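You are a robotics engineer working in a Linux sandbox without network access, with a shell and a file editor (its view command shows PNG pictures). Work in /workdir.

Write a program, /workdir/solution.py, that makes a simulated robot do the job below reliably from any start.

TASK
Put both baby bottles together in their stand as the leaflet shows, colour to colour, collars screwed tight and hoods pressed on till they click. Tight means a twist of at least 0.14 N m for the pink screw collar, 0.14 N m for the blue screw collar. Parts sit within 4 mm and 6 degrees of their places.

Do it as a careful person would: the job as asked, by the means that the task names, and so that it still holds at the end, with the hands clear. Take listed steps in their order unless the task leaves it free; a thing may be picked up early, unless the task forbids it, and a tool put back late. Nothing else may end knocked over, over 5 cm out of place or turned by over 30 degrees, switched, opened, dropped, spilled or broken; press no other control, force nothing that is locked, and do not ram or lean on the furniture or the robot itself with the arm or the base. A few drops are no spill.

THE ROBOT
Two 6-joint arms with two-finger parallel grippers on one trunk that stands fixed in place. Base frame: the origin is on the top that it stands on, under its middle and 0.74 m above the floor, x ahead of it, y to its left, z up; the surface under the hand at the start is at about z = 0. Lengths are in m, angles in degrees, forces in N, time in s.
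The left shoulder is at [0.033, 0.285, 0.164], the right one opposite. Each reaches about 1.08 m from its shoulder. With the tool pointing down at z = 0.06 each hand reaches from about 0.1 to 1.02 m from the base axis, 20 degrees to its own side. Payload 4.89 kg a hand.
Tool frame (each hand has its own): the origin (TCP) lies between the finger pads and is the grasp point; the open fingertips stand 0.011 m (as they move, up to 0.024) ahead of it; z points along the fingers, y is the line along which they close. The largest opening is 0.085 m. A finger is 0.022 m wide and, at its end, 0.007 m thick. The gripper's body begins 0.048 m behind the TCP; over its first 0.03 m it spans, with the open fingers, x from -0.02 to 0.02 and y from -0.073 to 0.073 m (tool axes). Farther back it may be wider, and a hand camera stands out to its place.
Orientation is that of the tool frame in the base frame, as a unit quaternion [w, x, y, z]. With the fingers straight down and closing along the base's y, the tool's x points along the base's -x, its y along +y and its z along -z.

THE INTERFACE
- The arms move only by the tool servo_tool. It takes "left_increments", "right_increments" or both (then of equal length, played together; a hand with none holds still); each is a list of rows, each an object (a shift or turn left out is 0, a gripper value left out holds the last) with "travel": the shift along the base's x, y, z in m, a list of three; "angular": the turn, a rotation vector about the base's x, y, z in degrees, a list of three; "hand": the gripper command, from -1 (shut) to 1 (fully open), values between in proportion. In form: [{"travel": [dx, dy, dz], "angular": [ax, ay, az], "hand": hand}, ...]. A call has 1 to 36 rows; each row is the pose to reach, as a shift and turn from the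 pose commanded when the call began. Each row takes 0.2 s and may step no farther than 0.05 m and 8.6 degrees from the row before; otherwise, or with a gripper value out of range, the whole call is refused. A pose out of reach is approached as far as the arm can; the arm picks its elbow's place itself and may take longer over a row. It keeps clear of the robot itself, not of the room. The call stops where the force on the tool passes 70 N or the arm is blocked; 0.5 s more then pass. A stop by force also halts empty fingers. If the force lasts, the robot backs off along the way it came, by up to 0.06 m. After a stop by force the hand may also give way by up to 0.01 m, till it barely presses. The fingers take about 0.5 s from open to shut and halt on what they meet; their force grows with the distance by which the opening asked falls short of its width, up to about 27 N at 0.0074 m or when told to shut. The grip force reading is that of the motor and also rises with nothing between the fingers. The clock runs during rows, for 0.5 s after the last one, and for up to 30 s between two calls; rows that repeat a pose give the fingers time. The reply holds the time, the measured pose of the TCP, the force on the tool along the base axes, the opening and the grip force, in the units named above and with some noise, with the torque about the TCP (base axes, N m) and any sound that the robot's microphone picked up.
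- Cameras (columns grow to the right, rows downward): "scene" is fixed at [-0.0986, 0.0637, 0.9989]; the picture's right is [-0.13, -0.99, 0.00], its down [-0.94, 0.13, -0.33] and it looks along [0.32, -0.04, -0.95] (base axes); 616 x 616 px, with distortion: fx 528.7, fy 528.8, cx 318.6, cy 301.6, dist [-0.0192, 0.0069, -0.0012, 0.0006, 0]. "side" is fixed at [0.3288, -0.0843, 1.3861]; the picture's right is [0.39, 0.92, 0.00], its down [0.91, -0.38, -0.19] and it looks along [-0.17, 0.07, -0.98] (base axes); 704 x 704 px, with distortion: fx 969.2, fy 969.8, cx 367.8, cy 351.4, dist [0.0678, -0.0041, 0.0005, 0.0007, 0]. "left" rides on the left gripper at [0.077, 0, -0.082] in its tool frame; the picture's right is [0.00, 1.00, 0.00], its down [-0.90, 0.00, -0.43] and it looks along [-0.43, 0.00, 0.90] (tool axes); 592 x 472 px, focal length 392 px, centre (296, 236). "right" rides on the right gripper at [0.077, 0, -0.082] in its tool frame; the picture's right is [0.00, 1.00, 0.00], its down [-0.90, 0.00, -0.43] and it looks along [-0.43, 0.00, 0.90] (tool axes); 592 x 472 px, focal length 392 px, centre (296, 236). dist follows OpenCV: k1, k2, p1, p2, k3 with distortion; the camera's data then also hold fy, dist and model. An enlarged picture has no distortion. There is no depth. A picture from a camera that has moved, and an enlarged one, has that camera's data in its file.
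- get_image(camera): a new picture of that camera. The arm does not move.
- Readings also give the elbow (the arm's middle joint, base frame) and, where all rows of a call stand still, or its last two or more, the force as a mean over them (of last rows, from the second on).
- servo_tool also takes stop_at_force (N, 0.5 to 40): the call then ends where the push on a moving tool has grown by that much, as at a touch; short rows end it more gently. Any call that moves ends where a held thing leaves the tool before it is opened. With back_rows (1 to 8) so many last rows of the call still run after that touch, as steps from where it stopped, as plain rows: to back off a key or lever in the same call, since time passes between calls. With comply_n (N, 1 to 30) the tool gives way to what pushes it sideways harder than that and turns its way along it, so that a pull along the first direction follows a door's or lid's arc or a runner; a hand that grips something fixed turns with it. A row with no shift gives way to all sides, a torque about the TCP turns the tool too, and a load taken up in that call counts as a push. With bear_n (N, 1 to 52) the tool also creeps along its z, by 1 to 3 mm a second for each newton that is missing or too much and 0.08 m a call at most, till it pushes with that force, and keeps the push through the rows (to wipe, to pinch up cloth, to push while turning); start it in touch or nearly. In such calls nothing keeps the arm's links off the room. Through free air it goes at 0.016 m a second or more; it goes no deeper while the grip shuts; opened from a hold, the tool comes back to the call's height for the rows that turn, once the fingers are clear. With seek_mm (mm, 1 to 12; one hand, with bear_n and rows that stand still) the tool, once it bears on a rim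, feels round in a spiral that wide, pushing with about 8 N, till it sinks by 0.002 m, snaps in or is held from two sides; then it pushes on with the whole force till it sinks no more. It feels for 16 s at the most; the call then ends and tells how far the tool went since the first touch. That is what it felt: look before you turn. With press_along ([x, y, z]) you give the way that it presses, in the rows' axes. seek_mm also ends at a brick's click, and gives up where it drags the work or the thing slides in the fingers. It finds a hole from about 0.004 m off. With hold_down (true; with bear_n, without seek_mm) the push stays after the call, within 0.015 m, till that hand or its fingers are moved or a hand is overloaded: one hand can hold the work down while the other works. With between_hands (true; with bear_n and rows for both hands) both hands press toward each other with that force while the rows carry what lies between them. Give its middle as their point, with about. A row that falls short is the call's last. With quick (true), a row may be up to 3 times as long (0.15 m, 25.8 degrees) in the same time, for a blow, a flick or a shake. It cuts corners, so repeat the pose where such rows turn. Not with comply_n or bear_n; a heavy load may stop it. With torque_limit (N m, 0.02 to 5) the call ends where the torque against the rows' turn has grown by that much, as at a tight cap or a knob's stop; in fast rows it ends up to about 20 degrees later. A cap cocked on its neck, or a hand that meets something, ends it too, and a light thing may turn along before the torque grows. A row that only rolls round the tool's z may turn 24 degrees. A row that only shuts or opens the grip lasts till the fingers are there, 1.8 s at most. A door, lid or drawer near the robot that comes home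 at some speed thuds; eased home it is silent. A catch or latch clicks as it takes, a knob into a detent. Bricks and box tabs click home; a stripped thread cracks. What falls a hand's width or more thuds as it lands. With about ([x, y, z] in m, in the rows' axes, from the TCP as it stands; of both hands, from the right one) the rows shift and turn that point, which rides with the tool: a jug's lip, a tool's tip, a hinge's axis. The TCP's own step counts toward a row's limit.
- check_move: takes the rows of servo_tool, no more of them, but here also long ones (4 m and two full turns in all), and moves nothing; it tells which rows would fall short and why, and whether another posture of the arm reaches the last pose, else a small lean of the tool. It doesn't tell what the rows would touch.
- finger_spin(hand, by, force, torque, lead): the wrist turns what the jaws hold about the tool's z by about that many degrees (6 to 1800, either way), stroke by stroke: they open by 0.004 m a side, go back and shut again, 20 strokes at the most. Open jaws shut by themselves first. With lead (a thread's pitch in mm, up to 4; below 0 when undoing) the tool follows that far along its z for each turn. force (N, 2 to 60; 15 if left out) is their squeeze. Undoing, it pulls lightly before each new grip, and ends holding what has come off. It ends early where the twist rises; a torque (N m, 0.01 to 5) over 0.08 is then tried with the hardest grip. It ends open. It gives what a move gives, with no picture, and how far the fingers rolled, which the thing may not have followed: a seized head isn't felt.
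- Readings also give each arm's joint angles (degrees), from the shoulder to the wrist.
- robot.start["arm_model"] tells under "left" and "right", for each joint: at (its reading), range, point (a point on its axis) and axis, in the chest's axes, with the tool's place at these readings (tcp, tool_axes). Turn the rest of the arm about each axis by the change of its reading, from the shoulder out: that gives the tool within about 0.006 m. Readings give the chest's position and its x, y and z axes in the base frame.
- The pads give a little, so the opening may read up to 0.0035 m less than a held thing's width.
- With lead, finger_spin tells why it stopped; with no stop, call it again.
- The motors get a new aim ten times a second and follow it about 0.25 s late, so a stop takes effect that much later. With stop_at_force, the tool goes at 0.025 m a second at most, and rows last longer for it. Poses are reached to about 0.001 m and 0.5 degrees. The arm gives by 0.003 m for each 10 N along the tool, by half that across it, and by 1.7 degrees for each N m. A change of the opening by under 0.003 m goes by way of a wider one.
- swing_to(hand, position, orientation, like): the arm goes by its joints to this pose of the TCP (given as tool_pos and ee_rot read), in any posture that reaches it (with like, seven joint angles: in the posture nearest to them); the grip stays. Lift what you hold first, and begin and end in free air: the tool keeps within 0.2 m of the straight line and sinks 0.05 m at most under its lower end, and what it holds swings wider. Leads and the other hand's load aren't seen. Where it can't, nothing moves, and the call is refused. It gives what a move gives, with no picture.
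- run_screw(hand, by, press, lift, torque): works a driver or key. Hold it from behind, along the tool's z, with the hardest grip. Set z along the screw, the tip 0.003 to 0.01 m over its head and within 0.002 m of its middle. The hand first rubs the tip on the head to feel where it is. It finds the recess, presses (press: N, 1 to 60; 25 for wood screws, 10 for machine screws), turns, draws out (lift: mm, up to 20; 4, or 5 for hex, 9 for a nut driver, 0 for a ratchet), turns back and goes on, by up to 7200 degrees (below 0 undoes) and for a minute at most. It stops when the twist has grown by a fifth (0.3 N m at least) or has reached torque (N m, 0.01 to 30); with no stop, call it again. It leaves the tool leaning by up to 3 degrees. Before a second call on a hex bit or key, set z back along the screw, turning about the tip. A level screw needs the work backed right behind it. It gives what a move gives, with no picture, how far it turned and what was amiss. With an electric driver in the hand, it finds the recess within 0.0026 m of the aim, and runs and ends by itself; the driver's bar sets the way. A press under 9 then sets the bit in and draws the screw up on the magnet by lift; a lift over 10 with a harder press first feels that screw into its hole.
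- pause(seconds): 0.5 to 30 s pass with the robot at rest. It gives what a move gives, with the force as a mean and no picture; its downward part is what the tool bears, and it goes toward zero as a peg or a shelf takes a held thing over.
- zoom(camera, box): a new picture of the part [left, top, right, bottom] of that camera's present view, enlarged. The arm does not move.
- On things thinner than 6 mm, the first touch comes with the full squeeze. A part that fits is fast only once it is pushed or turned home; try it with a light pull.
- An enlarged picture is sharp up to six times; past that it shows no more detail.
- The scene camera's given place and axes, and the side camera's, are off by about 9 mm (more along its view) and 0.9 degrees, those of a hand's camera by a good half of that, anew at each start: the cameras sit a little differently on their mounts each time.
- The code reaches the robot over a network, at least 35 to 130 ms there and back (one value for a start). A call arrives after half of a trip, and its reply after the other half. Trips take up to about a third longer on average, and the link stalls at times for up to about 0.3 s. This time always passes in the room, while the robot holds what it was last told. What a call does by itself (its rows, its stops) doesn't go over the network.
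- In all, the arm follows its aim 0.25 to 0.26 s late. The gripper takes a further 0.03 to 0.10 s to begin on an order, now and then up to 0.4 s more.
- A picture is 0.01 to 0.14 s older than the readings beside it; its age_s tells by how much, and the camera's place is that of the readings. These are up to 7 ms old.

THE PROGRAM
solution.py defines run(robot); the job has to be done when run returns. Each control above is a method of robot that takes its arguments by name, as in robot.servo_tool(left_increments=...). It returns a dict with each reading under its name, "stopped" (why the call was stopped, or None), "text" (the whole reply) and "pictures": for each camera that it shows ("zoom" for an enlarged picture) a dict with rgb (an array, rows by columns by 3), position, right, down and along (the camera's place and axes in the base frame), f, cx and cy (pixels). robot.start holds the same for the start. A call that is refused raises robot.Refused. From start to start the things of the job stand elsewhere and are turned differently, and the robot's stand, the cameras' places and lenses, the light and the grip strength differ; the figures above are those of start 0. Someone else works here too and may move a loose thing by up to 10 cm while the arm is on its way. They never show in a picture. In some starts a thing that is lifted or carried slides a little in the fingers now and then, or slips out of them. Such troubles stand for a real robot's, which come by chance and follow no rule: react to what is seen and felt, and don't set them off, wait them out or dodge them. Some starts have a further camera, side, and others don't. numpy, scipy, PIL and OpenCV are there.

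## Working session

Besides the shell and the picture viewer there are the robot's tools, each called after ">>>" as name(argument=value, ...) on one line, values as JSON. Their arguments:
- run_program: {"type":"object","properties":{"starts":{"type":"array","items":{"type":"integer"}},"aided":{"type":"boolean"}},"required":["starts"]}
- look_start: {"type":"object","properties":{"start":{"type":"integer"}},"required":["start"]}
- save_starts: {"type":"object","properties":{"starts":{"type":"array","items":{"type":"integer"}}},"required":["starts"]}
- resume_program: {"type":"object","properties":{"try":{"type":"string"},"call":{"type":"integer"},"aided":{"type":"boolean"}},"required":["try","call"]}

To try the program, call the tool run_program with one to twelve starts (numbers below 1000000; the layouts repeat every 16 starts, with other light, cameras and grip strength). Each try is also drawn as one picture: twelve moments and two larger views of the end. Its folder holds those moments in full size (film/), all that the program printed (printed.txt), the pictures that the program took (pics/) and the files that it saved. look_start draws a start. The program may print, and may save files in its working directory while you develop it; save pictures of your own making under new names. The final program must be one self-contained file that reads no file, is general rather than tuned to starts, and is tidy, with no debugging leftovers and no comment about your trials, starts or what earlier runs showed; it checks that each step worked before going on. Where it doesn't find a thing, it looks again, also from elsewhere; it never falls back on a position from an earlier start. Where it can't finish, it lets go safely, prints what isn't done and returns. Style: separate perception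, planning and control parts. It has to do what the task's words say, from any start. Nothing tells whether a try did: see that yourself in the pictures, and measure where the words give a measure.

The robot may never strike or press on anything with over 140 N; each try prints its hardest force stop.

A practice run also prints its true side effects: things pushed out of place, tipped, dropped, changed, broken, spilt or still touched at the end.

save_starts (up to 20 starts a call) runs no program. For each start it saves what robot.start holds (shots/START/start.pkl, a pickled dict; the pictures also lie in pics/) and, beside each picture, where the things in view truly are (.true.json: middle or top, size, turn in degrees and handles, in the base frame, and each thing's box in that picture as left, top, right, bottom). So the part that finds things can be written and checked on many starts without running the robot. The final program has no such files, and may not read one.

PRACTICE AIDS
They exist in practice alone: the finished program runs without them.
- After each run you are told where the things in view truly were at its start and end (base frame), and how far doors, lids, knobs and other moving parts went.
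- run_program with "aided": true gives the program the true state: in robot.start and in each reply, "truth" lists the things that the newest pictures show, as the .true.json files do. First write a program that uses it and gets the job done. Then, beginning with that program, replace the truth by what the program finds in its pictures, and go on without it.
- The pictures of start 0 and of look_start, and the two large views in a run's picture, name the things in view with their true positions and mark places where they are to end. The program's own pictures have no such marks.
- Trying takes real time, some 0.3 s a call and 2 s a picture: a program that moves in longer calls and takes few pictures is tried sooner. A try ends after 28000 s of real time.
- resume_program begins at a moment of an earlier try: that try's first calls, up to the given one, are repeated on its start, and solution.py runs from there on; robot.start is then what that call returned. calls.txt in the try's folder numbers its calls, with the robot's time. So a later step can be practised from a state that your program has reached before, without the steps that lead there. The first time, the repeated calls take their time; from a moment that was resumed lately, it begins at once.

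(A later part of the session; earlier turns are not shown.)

```bash
cd /workdir && cat src/d_plan.py src/e_ctl.py
```

```text
# ======================================================================================
# Planning: clearance and paths
# ======================================================================================
ROOM_FRONT, ROOM_LEFT = 0.63, 0.67
BODY_MARGIN, ELBOW_MARGIN = 0.016, 0.03  # the robot keeps this far from itself, and farther yet from an upper arm


def segment_distance(points, start, end):
    along = end - start
    t = np.clip(np.sum((points - start) * along, -1) / np.sum(along * along, -1), 0, 1)
    return np.linalg.norm(points - start - t[..., None] * along, axis=-1)


def outside(excess):
    """Signed distance from how far a point lies beyond each pair of faces."""
    return np.linalg.norm(np.maximum(excess, 0), axis=-1) + np.minimum(excess.max(-1), 0)


def capsule(start, end, radius):
    start, end = np.asarray(start, float), np.asarray(end, float)
    return lambda p: segment_distance(p, start, end) - radius


def box(centre, half, rot=np.eye(3)):
    return lambda p: outside(np.abs((p - centre) @ rot) - half)


def cylinder(foot, radius, height, axis=UP):
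    def distance(p):
        along = (p - foot) @ axis
        across = np.linalg.norm(p - foot - along[..., None] * axis, axis=-1)
        return outside(np.stack([across - radius, np.abs(along - height / 2) - height / 2], -1))
    return distance


def leaflet_solid(pose):
    """The leaning leaflet and all behind it; pose is the middle of its lower edge and its yaw."""
    slope = np.array([-LEAFLET_HEIGHT, 0.0, LEAFLET_DEPTH]) / np.hypot(LEAFLET_HEIGHT, LEAFLET_DEPTH)

    def distance(p):
        local = (p - [*pose[:2], 0.0]) @ turn(2, pose[2])
        return np.maximum(local @ slope, outside(np.stack([
            -local[..., 0], np.abs(local[..., 1]) - LEAFLET_WIDTH / 2, local[..., 2] - LEAFLET_HEIGHT], -1))) - 0.003
    return distance


MAST = [cylinder(np.zeros(3), 0.05, 0.09),
        box(np.array([-0.01, 0.0, 0.1]), np.array([0.095, 0.026, 0.011])),
        capsule((0.0, 0.0, 0.11), (-0.16, 0.0, 0.8), 0.02),
        capsule((-0.14, -0.03, 0.86), (-0.14, 0.03, 0.86), 0.07)]
ARM_BASES = [cylinder(SHOULDER * MIRROR[side] * (1, 1, 0), 0.075, SHOULDER[2]) for side in SIDES]

SPHERES_PER_CAPSULE = (4, 9, 4, 10, 4, 4, 6)


class Body:
    """One arm in many postures q, covered by spheres from its shoulder to what it carries."""

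    def __init__(self, side, q, opening=MAX_OPENING, load=None):
        self.side, self.shape = side, np.shape(q)[:-1]
        q = np.reshape(q, (-1, 6))
        self.valid = np.all(np.isfinite(q), -1)
        places = forward(side, q[self.valid])
        self.capsules = arm_capsules(places)
        centres, radii = [], []
        for (start, end, radius), count in zip(self.capsules[1:], SPHERES_PER_CAPSULE):
            t = np.linspace(0, 1, count)[:, None]
            centres.append(start[:, None] * (1 - t) + end[:, None] * t)
            radii += [radius] * count
        hand = gripper_spheres(opening) if load is None else np.vstack([gripper_spheres(opening), load])
        centres.append(places["tcp"][:, None] + hand[:, :3] @ np.swapaxes(places["rot"], 1, 2))
        self.centres = np.concatenate(centres, 1)
        self.radii = np.concatenate([radii, hand[:, 3]])
        self.works_low = np.concatenate([np.zeros(len(radii), bool), hand[:, 2] > -0.02])

    def least(self, distances):
        gaps = np.full(len(self.valid), -1.0)
        gaps[self.valid] = (distances - self.radii).min(-1, initial=1.0)
        return gaps.reshape(self.shape)

    def gap_to_room(self, solids):
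        """Least distance to walls, table, mast, the arm's own base and the given solids."""
        p = self.centres
        gap = np.minimum(ROOM_FRONT - p[..., 0], ROOM_LEFT - p[..., 1])
        gap = np.minimum(gap, np.where(self.works_low & (p[..., 2] > self.radii + 0.0005), 1.0, p[..., 2]))
        for solid in solids + MAST:
            gap = np.minimum(gap, solid(p))
        wrist = sum(SPHERES_PER_CAPSULE[:5])
        for start, end, radius in self.capsules[:3]:
            own = segment_distance(p[:, wrist:], start[:, None], end[:, None]) - radius
            gap[:, wrist:] = np.minimum(gap[:, wrist:], own - BODY_MARGIN)
        return self.least(gap)

    def gap_to_arm(self, other_q):
        gaps = np.array([solid(self.centres) for solid in arm_solids(other(self.side), other_q)])
        gaps[2:4] -= ELBOW_MARGIN
        gaps[4:, :, SPHERES_PER_CAPSULE[0]:sum(SPHERES_PER_CAPSULE[:3])] -= ELBOW_MARGIN
        return self.least(gaps.min(0) - BODY_MARGIN)


@dataclass
class Space:
    """What one arm has to keep clear of, and the shape of its hand meanwhile."""
    side: str
    solids: list
    other_q: np.ndarray
    opening: float = MAX_OPENING
    load: np.ndarray = None

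    def clearance(self, q):
        body = Body(self.side, q, self.opening, self.load)
        return np.minimum(body.gap_to_room(self.solids), body.gap_to_arm(self.other_q))


def arm_solids(side, q):
    places = forward(side, q)

    def on_tool(start, end, radius):
        return capsule(places["tcp"] + places["rot"] @ start, places["tcp"] + places["rot"] @ end, radius)

    return [capsule(*c) for c in arm_capsules(places)] + [
        on_tool((0, -0.055, -0.06), (0, 0.055, -0.06), 0.028), on_tool((-0.035, 0, -0.1), (0.089, 0, -0.1), 0.026),
        on_tool((0, -0.048, -0.04), (0, -0.044, 0.005), 0.016), on_tool((0, 0.048, -0.04), (0, 0.044, 0.005), 0.016)]


JOINT_LEVER = np.array([0.7, 0.7, 0.6, 0.3, 0.25, 0.1])


def joint_line(a, b, step=0.02):
    """Postures from a to b so close that nothing on the arm moves much over step between two."""
    count = int(np.ceil(np.linalg.norm((b - a) * JOINT_LEVER) / step)) + 1
    return np.linspace(a, b, max(count, 2))


def find_path(space, start, goal, margin=0.02, tries=400):
    """Waypoints in joint space from start to goal, or None."""
    ends = np.array([start, goal])
    end_gaps = space.clearance(ends)
    if end_gaps[1] < -0.002:
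        return None

    def free(a, b):
        line = joint_line(a, b)
        from_ends = np.linalg.norm((line[:, None] - ends) * JOINT_LEVER, axis=-1)
        needed = np.minimum(margin, (end_gaps - 0.002 + 0.15 * from_ends).min(-1))
        return bool(np.all(space.clearance(line) >= needed))

    if free(start, goal):
        return [start, goal]
    rng = np.random.default_rng(0)
    trees = [[[start]], [[goal]]]
    for attempt in range(tries):
        spread = np.array([0.5, 0.4, 0.4, 0.0, 0.1, 0.8]) * min(1.5, 0.3 + attempt / 60)
        via = start + rng.uniform() * (goal - start)
        noise = rng.normal(size=6) * spread
        noise[3] = noise[1] + noise[2] + 0.1 * rng.normal()
        via = np.clip(via + noise, JOINT_LOW, JOINT_HIGH)
        if space.clearance(via) < margin:
            continue
        links = []
        for tree in trees:
            nearest = sorted(tree, key=lambda path: np.linalg.norm((path[-1] - via) * JOINT_LEVER))
            links.append(next((path for path in [tree[0]] + nearest[:2] if free(path[-1], via)), None))
            if links[-1]:
                tree.append(links[-1] + [via])
        if all(links):
            return shorten(links[0] + [via] + links[1][::-1], free)
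    return None


def shorten(path, free):
    short = [path[0]]
    i = 0
    while i < len(path) - 1:
        i = next(j for j in range(len(path) - 1, i, -1) if j == i + 1 or free(path[i], path[j]))
        short.append(path[i])
    return short


# ======================================================================================
# Planning: grasps
# ======================================================================================
YAWS = np.radians(np.arange(-180, 180, 10))
LEANS = np.radians([0, 10, -10, 20, -20, 30, -30, 40, -40, 50, -50, 60, -60, 70, -70, 80, 90])
HOVER = 0.07
STANDING_ROOM = np.mgrid[0.1:0.42:0.02, -0.42:0.43:0.02, 0:1].reshape(3, -1).T
LEAST_GAP, GOOD_GAP, HAND_LEEWAY = 0.003, 0.016, 0.008
SCREW_HEIGHT, SCREW_OPENING, HOLD_OPENING, HOLD_APPROACH = 0.144, 0.07, 0.08, 0.055
# Lean of the hand that holds a bottle from the side, and the height at which it takes hold.
HOLDS = ((-45, 0.056), (-50, 0.056), (-55, 0.058), (-60, 0.06), (-68, 0.07),
         (55, 0.056), (60, 0.056), (66, 0.058), (72, 0.062), (80, 0.075), (88, 0.088), (95, 0.088))
PARKS = [np.radians([pan, lift, elbow, lift + elbow, 90, pan])
         for pan, lift, elbow in ((-20, -15, 105), (10, -15, 90), (-55, -22, 62), (75, -25, 75))]


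def upright_to(axis):
    """The least rotation that takes the vertical to this axis."""
    return Rotation.align_vectors([axis], [UP])[0].as_matrix()


@dataclass
class Grip:
    """Foot and axis of a held part, in the tool frame."""
    foot: np.ndarray
    axis: np.ndarray

    @classmethod
    def planned(cls, shape, lean):
        axis = tool_rotation(0.0, lean).T @ UP
        touch = shape.floor + shape.bite * np.cos(lean) + 0.011 * abs(np.sin(lean))
        return cls((finger_reach(shape.width) - shape.bite) * UP - touch * axis, axis)

    def tool_pose(self, foot, yaw, axis=UP):
        """Where the tool is when the part stands at foot, for each turn about the part's axis."""
        rot = upright_to(axis) @ turn(2, yaw) @ upright_to(TOOL_DOWN @ self.axis).T @ TOOL_DOWN
        return foot - rot @ self.foot, rot

    def slanted(self, shape):
        """A grip that stands the part on its rim, as far aslant as it may be, so that the tool leans less."""
        pivot = np.cross(self.axis, -UP)
        slant = min(np.radians(shape.slant), np.arccos(np.clip(-self.axis[2], -1, 1)))
        axis = Rotation.from_rotvec(slant * pivot / (np.linalg.norm(pivot) + 1e-9)).apply(self.axis)
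        return Grip(self.foot - shape.radius * np.sin(slant) * axis, axis)

    def place(self, part, position, rot):
        """Note where the part is while the tool has this pose."""
        part.foot, part.axis = position + rot @ self.foot, rot @ self.axis

    def spheres(self, shape):
        rows = []
        for radius, bottom, top in shape.bulk:
            inset = min(0.6 * radius, (top - bottom) / 2)
            for height in np.linspace(bottom + inset, top - inset, 1 + round((top - bottom) / 0.025)):
                rows.append([*(self.foot + height * self.axis), 1.15 * radius])
        return np.array(rows)


@dataclass
class Move:
    """A straight stroke of one hand at a turn about a part's axis, and where the other arm waits."""
    side: str
    grip: Grip
    yaw: float
    rot: np.ndarray
    way_out: np.ndarray
    park: np.ndarray
    merit: float


def open_width(shape):
    return min(MAX_OPENING, shape.width + 0.022)


def near_height(shape):
    """How far back from its grasp the hand has its fingertips just over a part."""
    return shape.height - shape.floor + 0.008


def hover_height(shape):
    return max(HOVER, near_height(shape) + 0.025, shape.rests and RACK_TOP - shape.rests + 0.025)


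@dataclass
class Screwing:
    """The hand on this side holds the bottle; the other turns from yaw `start` down to `end`."""
    side: str
    position: np.ndarray
    rot: np.ndarray
    start: float
    end: float
    merit: float


def best_of(plans):
    return max(plans, key=lambda plan: plan.merit, default=None)


class Planner:
    """Chooses hands and grips; tool orientations that have just failed are shunned."""

    def __init__(self, world, arms):
        self.world, self.arms = world, arms
        self.chosen, self.shunned = [], []

    def choose(self, plans):
        plan = best_of(plans)
        self.chosen = [(plan.side, plan.rot)] if plan else []
        return plan

    def shun_last(self):
        self.chosen, self.shunned = [], self.shunned + self.chosen

    def forget(self):
        self.chosen, self.shunned = [], []

    def dislike(self, side, rot):
        return sum(0.01 * (np.sum(rot * failed, (-2, -1)) > 1 + 2 * np.cos(0.5))
                   for failed_side, failed in self.shunned if failed_side == side)

    def parks(self, side):
        """Postures in which an arm can wait, beginning with its present one."""
        clear = Body(side, np.array(PARKS)).gap_to_room(self.world.solids()) > 0.01
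        return [self.arms[side].joints] + list(np.array(PARKS)[clear])

    def strokes(self, side, grip, foot, axis, ways, length, opening, solids):
        """Moves that reach a part at foot along one of the ways, the clearest for each way and park."""
        yaws = YAWS + np.arctan2(axis[1], axis[0])
        position, rot = grip.tool_pose(foot, yaws, axis)
        moves = []
        for way in ways:
            way_out = np.broadcast_to(UP if way == "up" else -rot[:, :, 2], position.shape)
            q = inverse(side, position + np.linspace(0, length, 4)[:, None, None] * way_out, rot)
            body = Body(side, q, opening)
            room = body.gap_to_room(solids).min(0)
            if room.max() < LEAST_GAP:
                continue
            cost = self.dislike(side, rot) + 0.0005 * np.abs(np.nan_to_num(q[0, :, 5]))
            for rank, park in enumerate(self.parks(other(side))):
                gap = np.minimum(room, body.gap_to_arm(park).min(0))
                merit = np.minimum(gap, GOOD_GAP) + 0.1 * np.minimum(gap, 0.04) - cost - 0.0005 * (rank + 2 * bool(rank))
                i = np.argmax(np.where(gap < LEAST_GAP, -np.inf, merit))
                if gap[i] >= LEAST_GAP:
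                    moves.append(Move(side, grip, yaws[i], rot[i], way_out[i], park, merit[i]))
        return moves

    def lowerings(self, side, part, grip, foot, beneath):
        shape = part.shape
        return self.strokes(side, grip.slanted(shape), foot, UP, ["up"], shape.engage + 0.035, open_width(shape),
                            self.world.solids([part, *beneath]))

    def placing(self, side, part, grip, foot, beneath=()):
        """The best way to lower a held part till it stands at foot."""
        return self.choose(self.lowerings(side, part, grip, foot, beneath))

    def spot_for(self, part):
        """Where to stand up a fallen part: in a free hole of the rack, or where the table has room near by."""
        world = self.world
        if part.kind == "vent" and world.rack is not None:
            spots, solids = world.rack_holes(), [solid for vent in world.parts if vent.in_rack for solid in vent.solids()]
        else:
            spots, solids = STANDING_ROOM, world.solids([part])
        room = np.min([solid(spots + 0.02 * UP) for solid in solids + MAST + ARM_BASES], 0)
        return spots[np.argmax(np.minimum(room, 0.11) - 0.1 * np.linalg.norm(spots - part.middle, axis=1))] + part.shape.rests * UP

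    def taking(self, part, foot, beneath):
        """The best way to take a part so that the same grip can stand it at foot."""
        shape, world = part.shape, self.world
        ways = ["up"] if part.kind == "vent" else ["up", "back"]
        moves = []
        for side, lean in itertools.product(SIDES, LEANS):
            cost = 0.012 * lean ** 2 + 0.003 * abs(lean) + 0.003 * (part.foot[1] * MIRROR[side][1] < 0)
            if moves and best_of(moves).merit > 1.25 * GOOD_GAP - cost:
                continue
            grip = Grip.planned(shape, lean)
            takes = self.strokes(side, grip, part.foot, part.axis, ways, hover_height(shape), open_width(shape),
                                 world.solids([part]))
            puts = takes and self.lowerings(side, part, grip, foot, beneath)
            if puts:
                take = best_of(takes)
                take.merit = min(take.merit, best_of(puts).merit) - cost
                moves.append(take)
        return self.choose(moves)

    def screwing(self, colour):
        """The best way to hold a bottle while the other hand turns its collar."""
        well, solids = self.world.wells[colour], self.world.solids(self.world.stack(colour))
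        outward = well - np.mean(list(self.world.wells.values()), 0)
        plans = []
        for holder in SIDES:
            heights = SCREW_HEIGHT + np.array([0.0, HOVER])[:, None, None]
            q_turning = inverse(other(holder), well + heights * UP, tool_rotation(YAWS))
            turning = Body(other(holder), q_turning, SCREW_OPENING)
            turning_room = turning.gap_to_room(solids)
            for lean, height in HOLDS:
                rot = tool_rotation(np.radians(np.arange(-180, 180, 5)), np.radians(lean))
                position = well + height * UP - 0.003 * rot[:, :, 2]
                q = inverse(holder, position - np.linspace(0, HOLD_APPROACH, 3)[:, None, None] * rot[:, :, 2], rot)
                room = Body(holder, q, HOLD_OPENING).gap_to_room(solids).min(0)
                cost = self.dislike(holder, rot) + np.full(len(rot), 0.004 * (outward[1] * MIRROR[holder][1] < 0))
                for i in np.nonzero(room > LEAST_GAP)[0]:
                    gaps = np.minimum(turning_room, turning.gap_to_arm(q[0, i]) + HAND_LEEWAY)
                    gaps[1] = np.minimum(gaps[1], turning.gap_to_arm(q[-1, i])[1]) - HAND_LEEWAY / 2
                    for steps in (15, 12, 9, 6):
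                        window = (np.arange(len(YAWS))[:, None] + np.arange(steps + 1)) % len(YAWS)
                        smooth = np.all(np.abs(np.diff(q_turning[0, window, 5])) < 1, axis=1)
                        gap = np.where(smooth, np.minimum(gaps[0, window].min(1), gaps[1, window[:, -1]]), -1)
                        j = np.argmax(np.minimum(gap, 0.03) + 0.1 * gaps[0, window].mean(1))
                        if gap[j] > LEAST_GAP:
                            merit = min(gap[j], room[i], GOOD_GAP) + 0.1 * min(room[i], 0.03) + 0.0003 * steps - cost[i]
                            plans.append(Screwing(holder, position[i], rot[i], YAWS[j] + np.radians(10 * steps), YAWS[j], merit))
        return self.choose(plans)


# ======================================================================================
# Control: one arm
# ======================================================================================
class Trouble(Exception):
    """A step did not work."""


class NoWay(Trouble):
    """No clear path was found; nothing has been touched."""


class Moved(Trouble):
    """A thing is not where it was last seen."""


def hand_command(opening):
    return float(np.clip(2 * opening / MAX_OPENING - 1, -1, 1))


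class Arm:
    """Moves one hand. Rows count from the commanded pose, so that pose is tracked as `aim`."""

    def __init__(self, robot, side, readings):
        self.robot, self.side, self.readings = robot, side, readings
        self.aim, self.aim_rot = self.position, self.rot
        self.in_the_clear = self.aim, self.aim_rot
        self.sounds = ""

    def read(self, name):
        return np.array(self.readings[f"{self.side}_{name}"], float)

    @property
    def position(self):
        return self.read("tool_pos")

    @property
    def rot(self):
        return Rotation.from_quat(np.roll(self.read("ee_rot"), -1)).as_matrix()

    @property
    def joints(self):
        return np.radians(np.delete(self.read("joint angles"), 2))

    @property
    def width(self):
        return float(self.read("gripper_width"))

    def row(self, position, rot):
        return {"travel": (position - self.aim).tolist(),
                "angular": np.degrees(rotation_vector(rot @ self.aim_rot.T)).tolist()}

    def play(self, rows, **options):
        """Send rows and bring the aim up to date."""
        reply = self.robot.servo_tool(**{f"{self.side}_increments": rows}, **options)
        self.readings.update(reply)
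        self.sounds += str(reply.get("heard") or "")
        travel, angular = (np.array(rows[-1].get(key, (0, 0, 0)), float) for key in ("travel", "angular"))
        aim = self.aim + travel
        aim_rot = Rotation.from_rotvec(angular, degrees=True).as_matrix() @ self.aim_rot
        if "on the row's line" in (reply["stopped"] or "") and np.linalg.norm(travel) > 0.002:
            aim = self.aim + travel * (self.position - self.aim) @ travel / (travel @ travel)
        if np.linalg.norm(aim - self.position) > 0.004 or "the measured one" in (reply["stopped"] or ""):
            aim = self.position
        elif np.linalg.norm(travel) > 0.01 and not reply["stopped"]:
            aim += 0.25 * (self.position - aim)
        if reply["stopped"] or np.linalg.norm(rotation_vector(aim_rot @ self.rot.T)) > 0.003:
            aim_rot = self.rot
        self.aim, self.aim_rot = aim, aim_rot
        return reply

    def follow(self, path):
        """Follow waypoints in joint space; True if the hand got to the last one."""
        fine = np.vstack([joint_line(a, b, 0.002) for a, b in zip(path, path[1:])])
        places = forward(self.side, fine)
        shift = np.linalg.norm(np.diff(places["tcp"], axis=0), axis=1)
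        swing = Rotation.from_matrix(places["rot"][1:] @ np.swapaxes(places["rot"][:-1], 1, 2)).magnitude()
        sweep = np.abs(np.diff(fine[:, :3], axis=0)).max(1)
        progress = np.cumsum([0, *np.maximum.reduce([shift / 0.035, swing / 0.12, sweep / 0.13])])
        marks = np.linspace(0, progress[-1], int(progress[-1]) + 2)[1:]
        chosen = np.minimum(np.searchsorted(progress, marks), len(fine) - 1)
        for leg in np.array_split(chosen, int(np.ceil(len(chosen) / 24))):
            rows = [self.row(places["tcp"][i], places["rot"][i]) for i in leg]
            stopped = self.play(rows + rows[-1:])["stopped"]
            self.in_the_clear = self.aim, self.aim_rot
            if stopped or np.linalg.norm(self.position - places["tcp"][leg[-1]]) > 0.006:
                return False
        return True

    def line(self, position, rot=None, step=0.02, **options):
        """Go straight to a pose, with a correction if the hand ends beside it; True if it got there."""
        rot = self.aim_rot if rot is None else rot
        for leeway in (0.002, 0.003):
            travel, angular = (np.array(value) for value in self.row(position, rot).values())
            count = int(min(34, max(np.linalg.norm(travel) / step, np.linalg.norm(angular) / 7.0) + 1))
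            rows = [{"travel": (travel * t).tolist(), "angular": (angular * t).tolist()}
                    for t in np.arange(1, count + 1) / count]
            if self.play(rows + rows[-1:], **options)["stopped"]:
                return False
            if np.linalg.norm(self.position - position) < leeway:
                return True
            self.aim = self.position
        return False

    def fingers(self, opening):
        self.play([{"hand": hand_command(opening)}] * 2)

    def back_off(self):
        """Go straight back to where the last way through free air ended."""
        if np.linalg.norm(self.in_the_clear[0] - self.aim) > 0.003:
            self.line(*self.in_the_clear, step=0.012)

    def roll(self, angle, degrees_per_row, travel, **options):
        """Turn the tool clockwise about the vertical; returns how far it turned and whether the twist stopped it."""
        count = min(36, int(abs(np.degrees(angle)) / degrees_per_row) + 1)
        before = self.rot
        reply = self.play([{"travel": (travel * t).tolist(), "angular": [0.0, 0.0, -np.degrees(angle) * t]}
                           for t in np.arange(1, count + 1) / count], **options)
        return -rotation_vector(self.rot @ before.T)[2], "torque" in (reply["stopped"] or "")
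```

```bash
cd /workdir && cat src/c2_find.py
```

```text
# ======================================================================================
# Perception: finding the things
# ======================================================================================
PROFILES = {kind: Lathe(np.array(corners) / 1000, clear_from) for kind, clear_from, corners in (
    ("bottle", 41.5 / 1000, [(27, 0), (29.1, 2.9), (29.1, 41.5), (29, 90.4), (27.4, 97.8), (23.3, 105), (22.5, 121.3)]),
    ("vent", np.inf, [(4.1, 0), (4.5, 62), (17, 62), (17, 68), (21.8, 68), (21.8, 69.6), (8.4, 70), (8.4, 83), (7.4, 84)]),
    ("teat", np.inf, [(21.9, 0), (21.9, 2.3), (18.2, 3), (18.5, 8.1), (16.9, 15.5), (12.7, 21.8), (7.3, 27.1), (6.2, 30.7),
                      (6, 36.1), (6.8, 41.3), (5.7, 45), (2.4, 47.2)]),
    ("collar", np.inf, [(27.8, 0), (28, 0.9), (27.8, 20), (23.5, 20), (23.6, 24.9), (22.4, 26.2)]),
    ("hood", np.inf, [(27.2, 0), (27.4, 12), (27, 23.7), (25.6, 35.4), (21, 46.8), (13, 50), (5, 51)]))}
RING_RADIUS = 0.038
RING = Lathe([(RING_RADIUS, STAND_TOP - 0.0001), (RING_RADIUS, STAND_TOP)])
# Where each kind shows as a round patch from above: height over the table, inner and outer radius.
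PATCHES = {"bottle": (0.075, 0.0, 0.032), "vent": (0.086, 0.0, 0.022), "teat": (0.01, 0.0, 0.021),
           "collar": (0.02, 0.0, 0.028), "hood": (0.03, 0.0, 0.028), "ring": (STAND_TOP, 0.028, RING_RADIUS)}
# How each kind lies once it has fallen over: the tilt of its axis, and how far along it its colour shows most.
LYING = {"bottle": (90, 0.02), "vent": (75, 0.066), "teat": (111, 0.012), "collar": (90, 0.013), "hood": (96, 0.025)}
WOOD_CHROMA = np.array([0.186, 0.325])
GRID_STEP = 0.003
TABLE_GRID = np.moveaxis(np.mgrid[-0.12:0.6:GRID_STEP, -0.6:0.6:GRID_STEP, 0:1], 0, -1)[:, :, 0]
SHIFTS = np.eye(6)[:3]
SURE = 0.4


def wood_cast(views):
    """A camera's colour cast, from the table top that fills most of its pictures."""
    pixels = np.vstack([chroma(view.rgb[::4, ::4])[view.free[::4, ::4] > 0] for view in views])
    wood = np.median(pixels[pixels[:, 1] > np.median(pixels[:, 1]) - 0.05], 0)
    return wood - WOOD_CHROMA


def colour_peaks(views, colour, patch, count, solids=()):
    """Places on the table over which the pictures show a patch of this colour, likeliest first."""
    level, inner, outer = patch
    points = TABLE_GRID + level * UP
    radius = np.hypot(*np.mgrid[-18:19, -18:19]) * GRID_STEP
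    inside, around = (radius >= inner) & (radius <= outer), (radius > outer + 0.004) & (radius < outer + 0.014)
    kernel = np.float32(inside / inside.sum() - 0.7 * around / around.sum())
    responses = [cv2.filter2D(np.float32(view.shows(points) * tint(view.likeness(view.sample(view.project(points)), colour))),
                              -1, kernel) for view in views]
    response = np.sort(responses, 0)[-2:].mean(0)
    peaks = (response == ndimage.maximum_filter(response, 9)) & (response > 0.06)
    places = TABLE_GRID[peaks][np.argsort(-response[peaks])]
    for solid in solids:
        places = places[solid(places + 0.01 * UP) > 0.005]
    return places[:count]


def hidden_by(view, parts, floor=-np.inf):
    """A test for points that lie behind one of the parts or below a level."""
    def hidden(points):
        result = points[:, 2] < floor
        for part in parts:
            if segment_distance(part.middle, view.origin, points).min() < 0.07:
                frame = upright_to(part.axis)
                result |= PROFILES[part.kind].pierced((points - part.foot) @ frame, (view.origin - part.foot) @ frame, True)
        return result
    return hidden


def fit_part(view, part, freedom, search, others=(), in_air=False):
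    """Fit a part's outline, starting from where it is thought to be."""
    floor = STAND_TOP if part.well else RACK_TOP if part.in_rack and not in_air else -np.inf
    return fit_outline(view, lambda origin: PROFILES[part.kind].outline(origin, part.colour), part.foot,
                       upright_to(part.axis), freedom, search,
                       hidden_by(view, [other_part for other_part in others if other_part is not part], floor))


def fit_ring(view, colour, well, freedom, search, others=()):
    return fit_outline(view, lambda origin: RING.outline(origin, colour), well, np.eye(3), freedom, search,
                       hidden_by(view, others))


def find_stand(views, world):
    """The two wells, where the pictures best show both rings the right distance apart; None if they do not."""
    guesses = [world.wells] if world.wells else []
    for view in views:
        rings = [[fit_ring(view, colour, seed, SHIFTS[:2] * 0.02, 0.015)
                  for seed in colour_peaks([view], colour, PATCHES["ring"], 3)] for colour in COLOURS]
        guesses += [{"pink": pink.foot, "blue": blue.foot} for pink, blue in itertools.product(*rings)
                    if min(pink.weight, blue.weight) > SURE
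                    and abs(np.linalg.norm(pink.foot - blue.foot) - WELL_SPACING) < 0.008]

    def support(wells):
        stacked = [replace(part, foot=part.foot + wells[part.well] - world.wells[part.well])
                   for part in world.parts if part.well]
        return min(sum(fit_ring(view, colour, wells[colour], SHIFTS[:2] * 0.002, 0.004, stacked).weight ** 2
                       for view in views) for colour in COLOURS)

    return max(guesses, key=support, default=None)


def wells_at(pose):
    along = WELL_SPACING / 2 * turn(2, pose[2])[:, 0]
    middle = np.array([*pose[:2], 0.0])
    return {"pink": middle - along, "blue": middle + along}


def stand_pose(wells):
    pink, blue = (wells[colour] for colour in COLOURS)
    return np.array([*(pink + blue)[:2] / 2, np.arctan2(*(blue - pink)[1::-1])])


def calibrate(views, mount, wells):
    """The camera's mount and the wells that agree best with the rings in all pictures, and the misfit in pixels."""
    rings = [(view, colour, fit_ring(view, colour, wells[colour], SHIFTS * 0.02, 0.025))
             for view in views for colour in COLOURS]
    rings = [(view, colour, ring.edges) for view, colour, ring in rings if ring.score > 0.6 and ring.seen > 0.5]
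    if len(rings) < 5:
        return mount, wells, np.inf

    def misfits(x):
        moved, places = mount.shifted(x[:6]), wells_at(x[6:])
        rows = []
        for view, colour, edges in rings:
            origin = view.position + view.rot @ moved.place
            rays = np.column_stack([(edges - view.centre) / view.f, np.ones(len(edges))]) @ (view.rot @ moved.axes).T
            depth = (STAND_TOP - origin[2]) / rays[:, 2]
            radius = np.linalg.norm((origin + rays * depth[:, None] - places[colour])[:, :2], axis=1)
            rows.append((radius - RING_RADIUS) * view.f / depth)
        return rows

    x = least_squares(lambda x: np.concatenate(misfits(x) + [x[:3] / 0.0025, x[3:6] / 0.005]),
                      np.concatenate([np.zeros(6), stand_pose(wells)]), loss="soft_l1", f_scale=0.5, x_scale=0.001).x
    return mount.shifted(x[:6]), wells_at(x[6:]), max(np.median(np.abs(row)) for row in misfits(x))


def find_leaflet(views):
    """Pose of the leaflet, from where its pale face ends against the table; None if it is not seen."""
    pale = [tint(view.likeness(view.rgb, "pale")) for view in views]
    slope = np.array([LEAFLET_DEPTH, 0.0, LEAFLET_HEIGHT]) / np.hypot(LEAFLET_DEPTH, LEAFLET_HEIGHT)
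    sideways = np.array([0.0, 1.0, 0.0])
    edge = [(y * sideways, slope, (1, 0, 0)) for y in np.linspace(-0.19, 0.19, 12)]
    edge += [(sign * LEAFLET_WIDTH / 2 * sideways + s * slope, -sign * sideways, -sign * sideways)
             for sign in (-1, 1) for s in (0.02, 0.04, 0.06, 0.08)]
    points, inward, backward = np.swapaxes(np.array(edge, float), 0, 1)

    def contrast(poses, gap):
        probes = np.stack([points + gap * inward, points - gap * backward])
        probes = np.einsum("nij,abj->nabi", turn(2, poses[:, 2]), probes) + poses[:, None, None] * (1, 1, 0)
        total, count = 0.0, 0
        for view, image in zip(views, pale):
            column, row = view.cell(probes)
            shown = view.shows(probes).all(1)
            values = image[row, column]
            total, count = total + shown * (values[:, 0] - values[:, 1]), count + shown
        return np.mean(total / np.maximum(count, 1), 1)

    pose, score = np.array([0.38, 0.0, 0.0]), 0.0
    for step, counts in ((0.016, (12, 22, 7)), (0.006, (3, 4, 3)), (0.002, (3, 3, 3))):
        axes = [np.arange(-n, n + 1) * size for n, size in zip(counts, (step, step, 5 * step))]
        poses = pose + np.array(list(itertools.product(*axes)))
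        scores = np.concatenate([contrast(chunk, 1.5 * step) for chunk in np.array_split(poses, len(poses) // 2000 + 1)])
        pose, score = poses[np.argmax(scores)], scores.max()
    return pose if score > 0.3 else None


def play_on_table(part, size):
    """The motions that are open to a part on the table: two shifts and, if it has fallen over, a turn."""
    spin = size / part.shape.height * 2 * UP
    return np.vstack([SHIFTS[:2] * size] + part.fallen * [[*np.cross(spin, part.foot - part.middle), *spin]])


def confirm(views, part, others):
    """Move a guessed part to where the pictures agree on it; returns how well the best two bear it out."""
    def sightings(size, search):
        fits = [fit_part(view, part, play_on_table(part, size), search, others) for view in views if view.shows(part.middle)]
        return sorted(fits, key=lambda fit: -fit.weight)

    rough = sightings(0.01, 0.015)[:2]
    if not rough or rough[0].weight < SURE:
        return 0.0
    part.foot, part.axis = np.average([(fit.foot, fit.axis) for fit in rough], 0, [fit.weight ** 4 for fit in rough])
    fine = sightings(0.0005, 0.0)
    return sum(fit.weight for fit in fine[:2]) / 2 * ramp(max([fit.coloured for fit in fine], default=0), 0.2, 0.5)


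def standing_guesses(views, kind, colour, solids):
    shade, count = ("pale", 14) if kind == "bottle" else (colour, 5)
    return [Part(kind, colour, seed + SHAPES[kind].rests * UP) for seed in colour_peaks(views, shade, PATCHES[kind], count, solids)]


def fallen_guesses(views, kind, colour, solids):
    """For each patch of its colour, the ways that a part would best lie there."""
    tilt, patch_along = np.radians(LYING[kind][0]), LYING[kind][1]
    level = np.max(PROFILES[kind].corners @ (np.sin(tilt), -np.cos(tilt)))
    axes = turn(2, np.radians(np.arange(0, 360, 30))) @ turn(1, tilt) @ UP
    guesses = []
    for seed in colour_peaks(views, colour, (level, 0.0, 0.02), 5, solids):
        parts = [Part(kind, colour, seed + level * UP - patch_along * axis * (1, 1, 0), axis, fallen=True) for axis in axes]
        for view in sorted(views, key=lambda view: view.shows(np.array([part.middle for part in parts])).sum())[-2:]:
            best = max((fit_part(view, part, play_on_table(part, 0.01), 0.012) for part in parts), key=lambda fit: fit.weight)
            guesses.append(Part(kind, colour, best.foot, best.axis, fallen=True))
    return guesses


def find_parts(views, wanted, world, fallen_too):
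    """Parts for the wanted (kind, colour) pairs, no two in one place; those that no picture shows are left out."""
    solids = world.solids() + MAST + ARM_BASES
    guessers = [(standing_guesses, 1.0)] + fallen_too * [(fallen_guesses, 0.85)]
    guesses = [(trust * confirm(views, guess, world.parts), guess) for name in dict.fromkeys(wanted)
               for guesser, trust in guessers for guess in guesser(views, *name, solids)]
    places, table, scores = [], {}, np.zeros((len(wanted), len(guesses)))
    for score, guess in sorted(guesses, key=lambda pair: -pair[0]):
        place = next((i for i, middle in enumerate(places) if np.linalg.norm((guess.middle - middle)[:2]) < 0.035), len(places))
        places[place:place + 1] = places[place:place + 1] or [guess.middle]
        for row, name in enumerate(wanted):
            if name == (guess.kind, guess.colour) and score > max(0.75 * SURE, scores[row, place]):
                scores[row, place], table[row, place] = score, guess
    return [table[cell] for cell in zip(*linear_sum_assignment(-scores ** 2)) if cell in table]


def find_in_hand(view, part, grip):
    """How a part sits between the fingers, starting from how it was last held; None if it is not there."""
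    x, y, z = view.rot.T
    pads = view.position + (finger_reach(part.shape.width) - part.shape.bite) * z
    best = None
    tilts = [0 * y] + [sign * tilt for tilt in (0.15 * y, 0.1 * x, 0.35 * y) for sign in (1, -1)]
    for tilt, slide in itertools.product(tilts, (0.0, 0.008)):
        swing = Rotation.from_rotvec(tilt).as_matrix()
        axis = swing @ view.rot @ grip.axis
        guess = replace(part, foot=pads + swing @ (view.position + view.rot @ grip.foot - pads) - slide * axis, axis=axis)
        freedom = np.array([[*shift, 0, 0, 0] for shift in (0.003 * x, 0.0015 * y, 0.003 * z)]
                           + [[*np.cross(pivot, guess.foot - pads), *pivot] for pivot in (0.03 * y, 0.015 * x)])
        sighting = fit_part(view, guess, freedom, 0.005, in_air=True)
        if best is None or sighting.score > best.score + 0.03:
            best = sighting
        if best.score > 0.7:
            break
    return Grip((best.foot - view.position) @ view.rot, best.axis @ view.rot) if best.score > SURE * 0.75 else None


class Eyes:
    """Takes pictures with the hands' cameras and keeps the world up to date with them."""

    def __init__(self, robot, arms, world):
        self.robot, self.arms, self.world = robot, arms, world
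        self.casts = {side: np.zeros(2) for side in SIDES}
        self.mounts = {}
        for side, arm in arms.items():
            picture = robot.start["pictures"][side]
            axes = arm.rot.T @ np.column_stack([picture[name] for name in ("right", "down", "along")])
            self.mounts[side] = Mount((picture["position"] - arm.position) @ arm.rot, Rotation.from_matrix(axes).as_matrix())

    def look(self, side):
        arm = self.arms[side]
        view = View(self.robot.get_image(camera=side)["pictures"][side], arm.position, arm.rot, arm.width, self.mounts[side])
        view.cast = self.casts[side]
        return view

    def first_sight(self, side, views):
        """Learn a camera's colour cast and roughly where stand and leaflet are; True if the stand was seen."""
        self.casts[side] = wood_cast(views)
        for view in views:
            view.cast = self.casts[side]
        if self.world.leaflet is None:
            self.world.leaflet = find_leaflet(views)
        self.world.wells = find_stand(views, World()) or self.world.wells
        return bool(self.world.wells)

    def calibrate(self, side, views):
        mount, wells, misfit = calibrate(views, self.mounts[side], self.world.wells)
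        if misfit > 1.0:
            return False
        self.mounts[side], self.world.wells = mount, wells
        for view in views:
            view.place_camera(mount)
        return True

    def take_stock(self, views, fallen_too):
        """Find everything anew in pictures from above; True if nothing is missing."""
        world = self.world
        leaflet, wells = find_leaflet(views), find_stand(views, world)
        if leaflet is not None:
            world.leaflet = leaflet
        if max(np.linalg.norm(wells[colour] - world.wells[colour]) for colour in COLOURS) > 0.003:
            world.move_stand(wells)
        stacked = [part for part in world.parts if part.well]
        wanted = [(kind, OWN_COLOUR.get(kind, colour)) for kind in ORDER for colour in COLOURS if not world.has(kind, colour)]
        found = find_parts(views, wanted, World(world.wells, stacked, None, world.leaflet), fallen_too)
        world.move_rack([part for part in found if part.in_rack])
        world.parts = stacked + found
        return len(found) == len(wanted) and world.leaflet is not None

    def locate(self, view, part):
        """Measure a part from near by; True if it is about where it was."""
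        freedom = SHIFTS * 0.004 if part.well else play_on_table(part, 0.006)
        sighting = fit_part(view, part, freedom, 0.01, self.world.parts)
        if sighting.weight > SURE:
            part.foot, part.axis = sighting.foot, sighting.axis
        return sighting.weight > SURE

    def in_hand(self, view, part, grip):
        grip = find_in_hand(view, part, grip)
        if grip:
            grip.place(part, view.position, view.rot)
        return grip

    def target(self, view, colour):
        """What the next part has to meet, seen past the part in the hand: the well, or the top of its stack."""
        stack, parts = self.world.stack(colour), self.world.parts
        if len(stack) > 1:
            return fit_part(view, stack[-1], SHIFTS[:2] * 0.005, 0.01, parts)
        return fit_ring(view, colour, self.world.wells[colour], SHIFTS[:2] * 0.005, 0.01, parts)
```

```bash
cd /workdir && grep -n get_image runs/024_start69/calls.txt | cut -d: -f2 | awk '{printf "%s@%s ", $1,$2}'; echo; ls runs/024_start69/pics/*.png | xargs -n1 basename | tr '\n' ' '; cat mont.py; cat src/z_dev.py; cat src/x13.py
```

```text
8@14.1 10@15.9 12@20.3 14@23.9 17@30.9 21@39.7 23@41.5 25@45.9 27@49.0 30@55.9 33@66.4 35@67.6 40@76.0 42@78.5 48@87.7 52@97.8 54@99.0 65@117.6 67@119.4 69@123.8 73@132.1 75@133.9 77@138.3 80@159.6 82@160.8 93@183.1 95@184.9 97@189.3 101@197.6 103@199.4 105@203.8 108@226.6 115@240.2 117@242.0 119@246.4 123@254.8 125@256.6 127@261.0 133@288.8 135@290.7 137@295.1 141@303.4 143@305.2 145@309.6 151@336.7 153@338.5 155@342.9 159@351.2 161@353.0 163@357.4 
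000_left.png 000_right.png 000_scene.png 000_side.png 010_left.png 012_left.png 015_left.png 017_left.png 021_left.png 026_right.png 029_right.png 031_right.png 034_right.png 038_right.png 042_right.png 045_right.png 051_right.png 054_right.png 061_right.png 067_left.png 069_left.png 083_left.png 085_left.png 088_left.png 093_right.png 095_right.png 097_right.png 101_left.png 103_left.png 116_left.png 119_left.png 121_left.png 126_right.png 128_right.png 130_right.png 134_left.png 142_left.png 144_left.png 146_left.png 151_right.png 153_right.png 155_right.png 162_left.png 164_left.png 167_left.png 171_right.png 173_right.png 175_right.png 182_left.png 184_left.png 186_left.png 191_right.png 193_right.png 195_right.png import cv2,sys,numpy as np
def mont(files,out,cols=4,w=350,labels=True):
    ims=[]
    for f in files:
        im=cv2.imread(f) if isinstance(f,str) else f
        h=int(im.shape[0]*w/im.shape[1]); im=cv2.resize(im,(w,h),interpolation=cv2.INTER_AREA if im.shape[1]>w else cv2.INTER_CUBIC)
        if labels and isinstance(f,str): cv2.putText(im,f.split('/')[-1][:-4],(3,14),0,0.45,(0,0,255),1)
        ims.append(im)
    H=max(i.shape[0] for i in ims)
    ims=[np.pad(i,((0,H-i.shape[0]),(0,0),(0,0))) for i in ims]
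    while len(ims)%cols: ims.append(np.zeros_like(ims[0]))
    cv2.imwrite(out,np.vstack([np.hstack(ims[i:i+cols]) for i in range(0,len(ims),cols)]))
if __name__=='__main__':
    mont(sys.argv[4:],sys.argv[1],int(sys.argv[2]),int(sys.argv[3]))


import builtins,pickle,copy,sys,traceback,time as _time
np.set_printoptions(precision=4,suppress=True,linewidth=200)
_log=open('log.txt','w')
_now=[0.0]
def log(*a): builtins.print(f'{_now[0]:6.1f}',*a,file=_log,flush=True)
def _kind(n): return next((v for a,v in {'baby':'bottle','vent':'vent','teat':'teat','collar':'collar','hood':'hood'}.items() if a in n),None)
def mm(x): return np.round(np.asarray(x)*1000,1)
class Spy:
    """dev: records calls, notes things that jump"""
    def __init__(s,robot): s.r=robot; s.start=robot.start; s.pics=[]; s.truth=list(robot.start.get('truth',[])); s.rd=dict(robot.start); s.n=0; s.tag=None; s.job=None
    def __getattr__(s,name):
        if name=='Refused': return s.r.Refused
        f=getattr(s.r,name)
        def g(**k):
            r=f(**k); s.n+=1
            if 't' in r: _now[0]=r['t']; s.rd.update(r)
            extra=[l for l in r['text'].split('\n') if not l.startswith(('left_','right_','chest','t:','left joints','right joints','head pan'))]
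            if name in('servo_tool','pause') and any(extra) and not all(('as much as was asked' in l or 'torque grew' in l or 'so far' in l) for l in extra): log('  #',s.n,' / '.join(l for l in extra if 'as much as was asked' not in l)[:200])
            if 'truth' in r: s.merge(r['truth'])
            if r['pictures']:
                fr=sys._getframe(1); names=[]
                while fr and len(names)<6: names.append(fr.f_code.co_name); fr=fr.f_back
                J=s.job; cam=k.get('camera')
                state=dict(mount=(J.eyes.mounts[cam].place,J.eyes.mounts[cam].axes),cast=J.eyes.casts[cam],wells=dict(J.world.wells),rack=J.world.rack,leaflet=J.world.leaflet,parts=[(p.kind,p.colour,p.foot.copy(),p.axis.copy(),p.well) for p in J.world.parts],load=J.load and (J.world.parts.index(J.load.part),J.load.grip.foot,J.load.grip.axis)) if cam in SIDES else None
                s.pics.append(dict(n=s.n,t=_now[0],tag='survey' if 'get_bearings' in names or 'look_round' in names else names[1:4],cam=cam,state=state,meta={c:{a:b for a,b in p.items() if a!='rgb'} for c,p in r['pictures'].items()},truth=[dict(t) for t in s.truth],rd={a:b for a,b in s.rd.items() if a.startswith(('left_','right_'))}))
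                pickle.dump(s.pics,open('pics.pkl','wb'))
            return r
        return g
    def merge(s,T):
        free=list(range(len(s.truth)))
        pairs=sorted((np.linalg.norm(np.subtract(t['centre'],s.truth[i]['centre'])),j,i) for j,t in enumerate(T) for i in free if s.truth[i]['name']==t['name'])
        done=set()
        for d,j,i in pairs:
            if j in done or i not in free: continue
            t=T[j]
            twins=sum(o['name']==t['name'] for o in s.truth)
            if d>0.03 and twins<2 and _kind(t['name']) in('vent','teat'): continue
            near2=min(np.linalg.norm(np.subtract(t['centre'],s.rd[h+'_tool_pos'])) for h in SIDES)
            if d>0.004 and near2>0.075: log('  JUMP',s.n,t['name'],s.truth[i]['centre'],'->',t['centre'],'tilt',t['tilt'],'hand dist %.2f'%near2)
            s.truth[i]=t; done.add(j); free.remove(i)
        s.truth+= [t for j,t in enumerate(T) if j not in done]
    def err(s,part):
        c=part.foot+part.axis*part.shape.height/2
        T=[t for t in s.truth if _kind(t['name'])==part.kind and (part.colour not in COLOURS or part.colour in t['name'])]
        if not T: return ''
        t=min(T,key=lambda t:np.linalg.norm(c-t['centre'])); return f"err {mm(c-t['centre'])} tilt {np.degrees(np.arccos(min(1,part.axis[2]))):.1f}({t['tilt']})"
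def wrap(owner,name,after=None,before=None):
    f=owner[name] if isinstance(owner,dict) else getattr(owner,name)
    def g(*a,**k):
        if before: before(*a,**k)
        r=f(*a,**k)
        if after: after(r,*a,**k)
        return r
    if isinstance(owner,dict): owner[name]=g
    else: setattr(owner,name,g)
_run=run
def run(robot):
    spy=Spy(robot); t0=_time.time(); G=globals(); last={}
    wrap(Job,'__init__',lambda r,J,_:setattr(spy,'job',J))
    wrap(G,'fit_part',lambda r,*a,**k:last.update(s=r,best=max(last.get('best',0),r.score)))
    def sc(): return '%.2f/%.2f'%(last['s'].score,last['s'].seen)
    Trouble.__init__=lambda self,m:(Exception.__init__(self,m),log('TROUBLE',spy.n,m))[0]
    wrap(G,'calibrate',lambda r,*a:log('calibrate misfit %.2f'%r[2]))
    wrap(Eyes,'take_stock',lambda r,E,V,**k:log('stock',r,len(V),'leaflet',E.world.leaflet,[(p.name,spy.err(p)) for p in E.world.parts if not spy.truth or not spy.err(p) or np.abs(np.array(spy.err(p)[5:].split(']')[0].split(),float)).max()>2.5][:4] if spy.truth else '',len(E.world.parts)))
    wrap(Eyes,'locate',lambda r,E,v,p:log('   locate',len(spy.pics)-1,p.name,r,sc(),mm(p.foot),spy.err(p)))
    wrap(Eyes,'in_hand',lambda r,E,v,p,g:log('   hand',len(spy.pics)-1,'%.2f'%last['best'],None if r is None else mm(r.foot-g.foot),spy.err(p),'w',mm(v.opening)),lambda *a:last.update(best=0))
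    wrap(Eyes,'target',lambda r,E,v,c:log('   target %.2f/%.2f'%(r.score,r.seen),mm(r.foot-(E.world.stack(c)[-1].foot if len(E.world.stack(c))>1 else E.world.wells[c]))[:2]))
    wrap(Planner,'taking',lambda r,W,p,c,b:log('TAKE',spy.n,p.name+'*'*p.fallen,p.foot,*((r.side,'yaw %.0f lean %.0f merit %.1f'%(np.degrees(r.yaw),np.degrees(np.arctan2(r.grip.axis[0],-r.grip.axis[2])),1000*r.merit)) if r else ())))
    wrap(Planner,'screwing',lambda r,W,c:log('SCREW',spy.n,c,*((r.side,r.position,r.rot[:,2],np.degrees([r.start,r.end]),'merit %.1f'%(1000*r.merit)) if r else ())))
    wrap(World,'move_stand',None,lambda W,w:log('STAND MOVED',mm(w['pink']-W.wells['pink']),mm(w['blue']-W.wells['blue'])))
    wrap(Job,'slide_home',lambda r,J,p,rot:log('  home',r,mm(J.load.arm.position-p),J.load.arm.sounds),lambda J,p,rot:last.update(p=p))
    wrap(Arm,'line',lambda r,A,*a,**k:k.get('stop_at_force') in(4,14,30) and log('   lower',k['stop_at_force'],mm(A.position-last['p']),not r,A.read('wrist_force')))
    wrap(Arm,'roll',lambda r,A,ang,pace,tr,**k:k and (r[1] or pace==1) and log('   roll %.0f'%np.degrees(last.update(tot=last.get('tot',0)+r[0]) or last['tot']),r[1],pace,A.read('torque'),A.read('wrist_force')) or (k and not(r[1] or pace==1) and last.update(tot=last.get('tot',0)+r[0])))
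    wrap(Job,'screw',None,lambda *a:last.update(tot=0))
    CALLS=[]
    wrap(Arm,'play',lambda r,A,rows,**k:CALLS.append(dict(n=spy.n,side=A.side,last=rows[-1],rows=len(rows),opt=k,stopped=r['stopped'],text=r['text'],aim0=last['aim0'],aim=A.aim,pos={h:np.array(r[h+'_tool_pos']) for h in SIDES},rot=A.rot,by=sys._getframe(2).f_code.co_name)),lambda A,*a,**k:last.update(aim0=A.aim.copy()))
    def shots(J):
        for c in ('scene','side'):
            try: spy.get_image(camera=c)
            except Exception: pass
    wrap(Job,'free_hands',None,shots)
    try: _run(spy)
    except Exception as e:
        log('FAILED',traceback.format_exc()[-900:]); builtins.print('FAILED',repr(e)[:200])
    pickle.dump(CALLS,open('calls.pkl','wb'))
    log('real',_time.time()-t0,'cpu',_time.process_time())

_line=Arm.line; _dropped=set(); _rng=np.random.default_rng()
def line(self,position,rot=None,step=0.02,**o):
    J=self.robot.job
    if sys._getframe(1).f_code.co_name in('take','g') and J.load and J.load.arm is self and position[2]-self.aim[2]>0.04 and not o and not J.load.part.well:
        p=J.load.part
        if p.kind not in _dropped and p.foot[2]<0.03:
            _dropped.add(p.kind); _line(self,position,rot,step)
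            if p.kind=='vent':
                d=turn(2,J.world.rack[2])[:,1]; _line(self,self.aim-np.sign(d[0])*d*0.06)
            else:
                _line(self,self.aim,Rotation.from_rotvec(self.rot[:,1]*(0.4 if p.kind=='bottle' else 0.6)*_rng.choice([-1,1])).as_matrix()@self.rot)
            self.fingers(self.width+0.012); log('DROP',p.name,mm(p.foot)); self.play([{}]*5); self.fingers(0.0); return True
    return _line(self,position,rot,step,**o)
Arm.line=line
```

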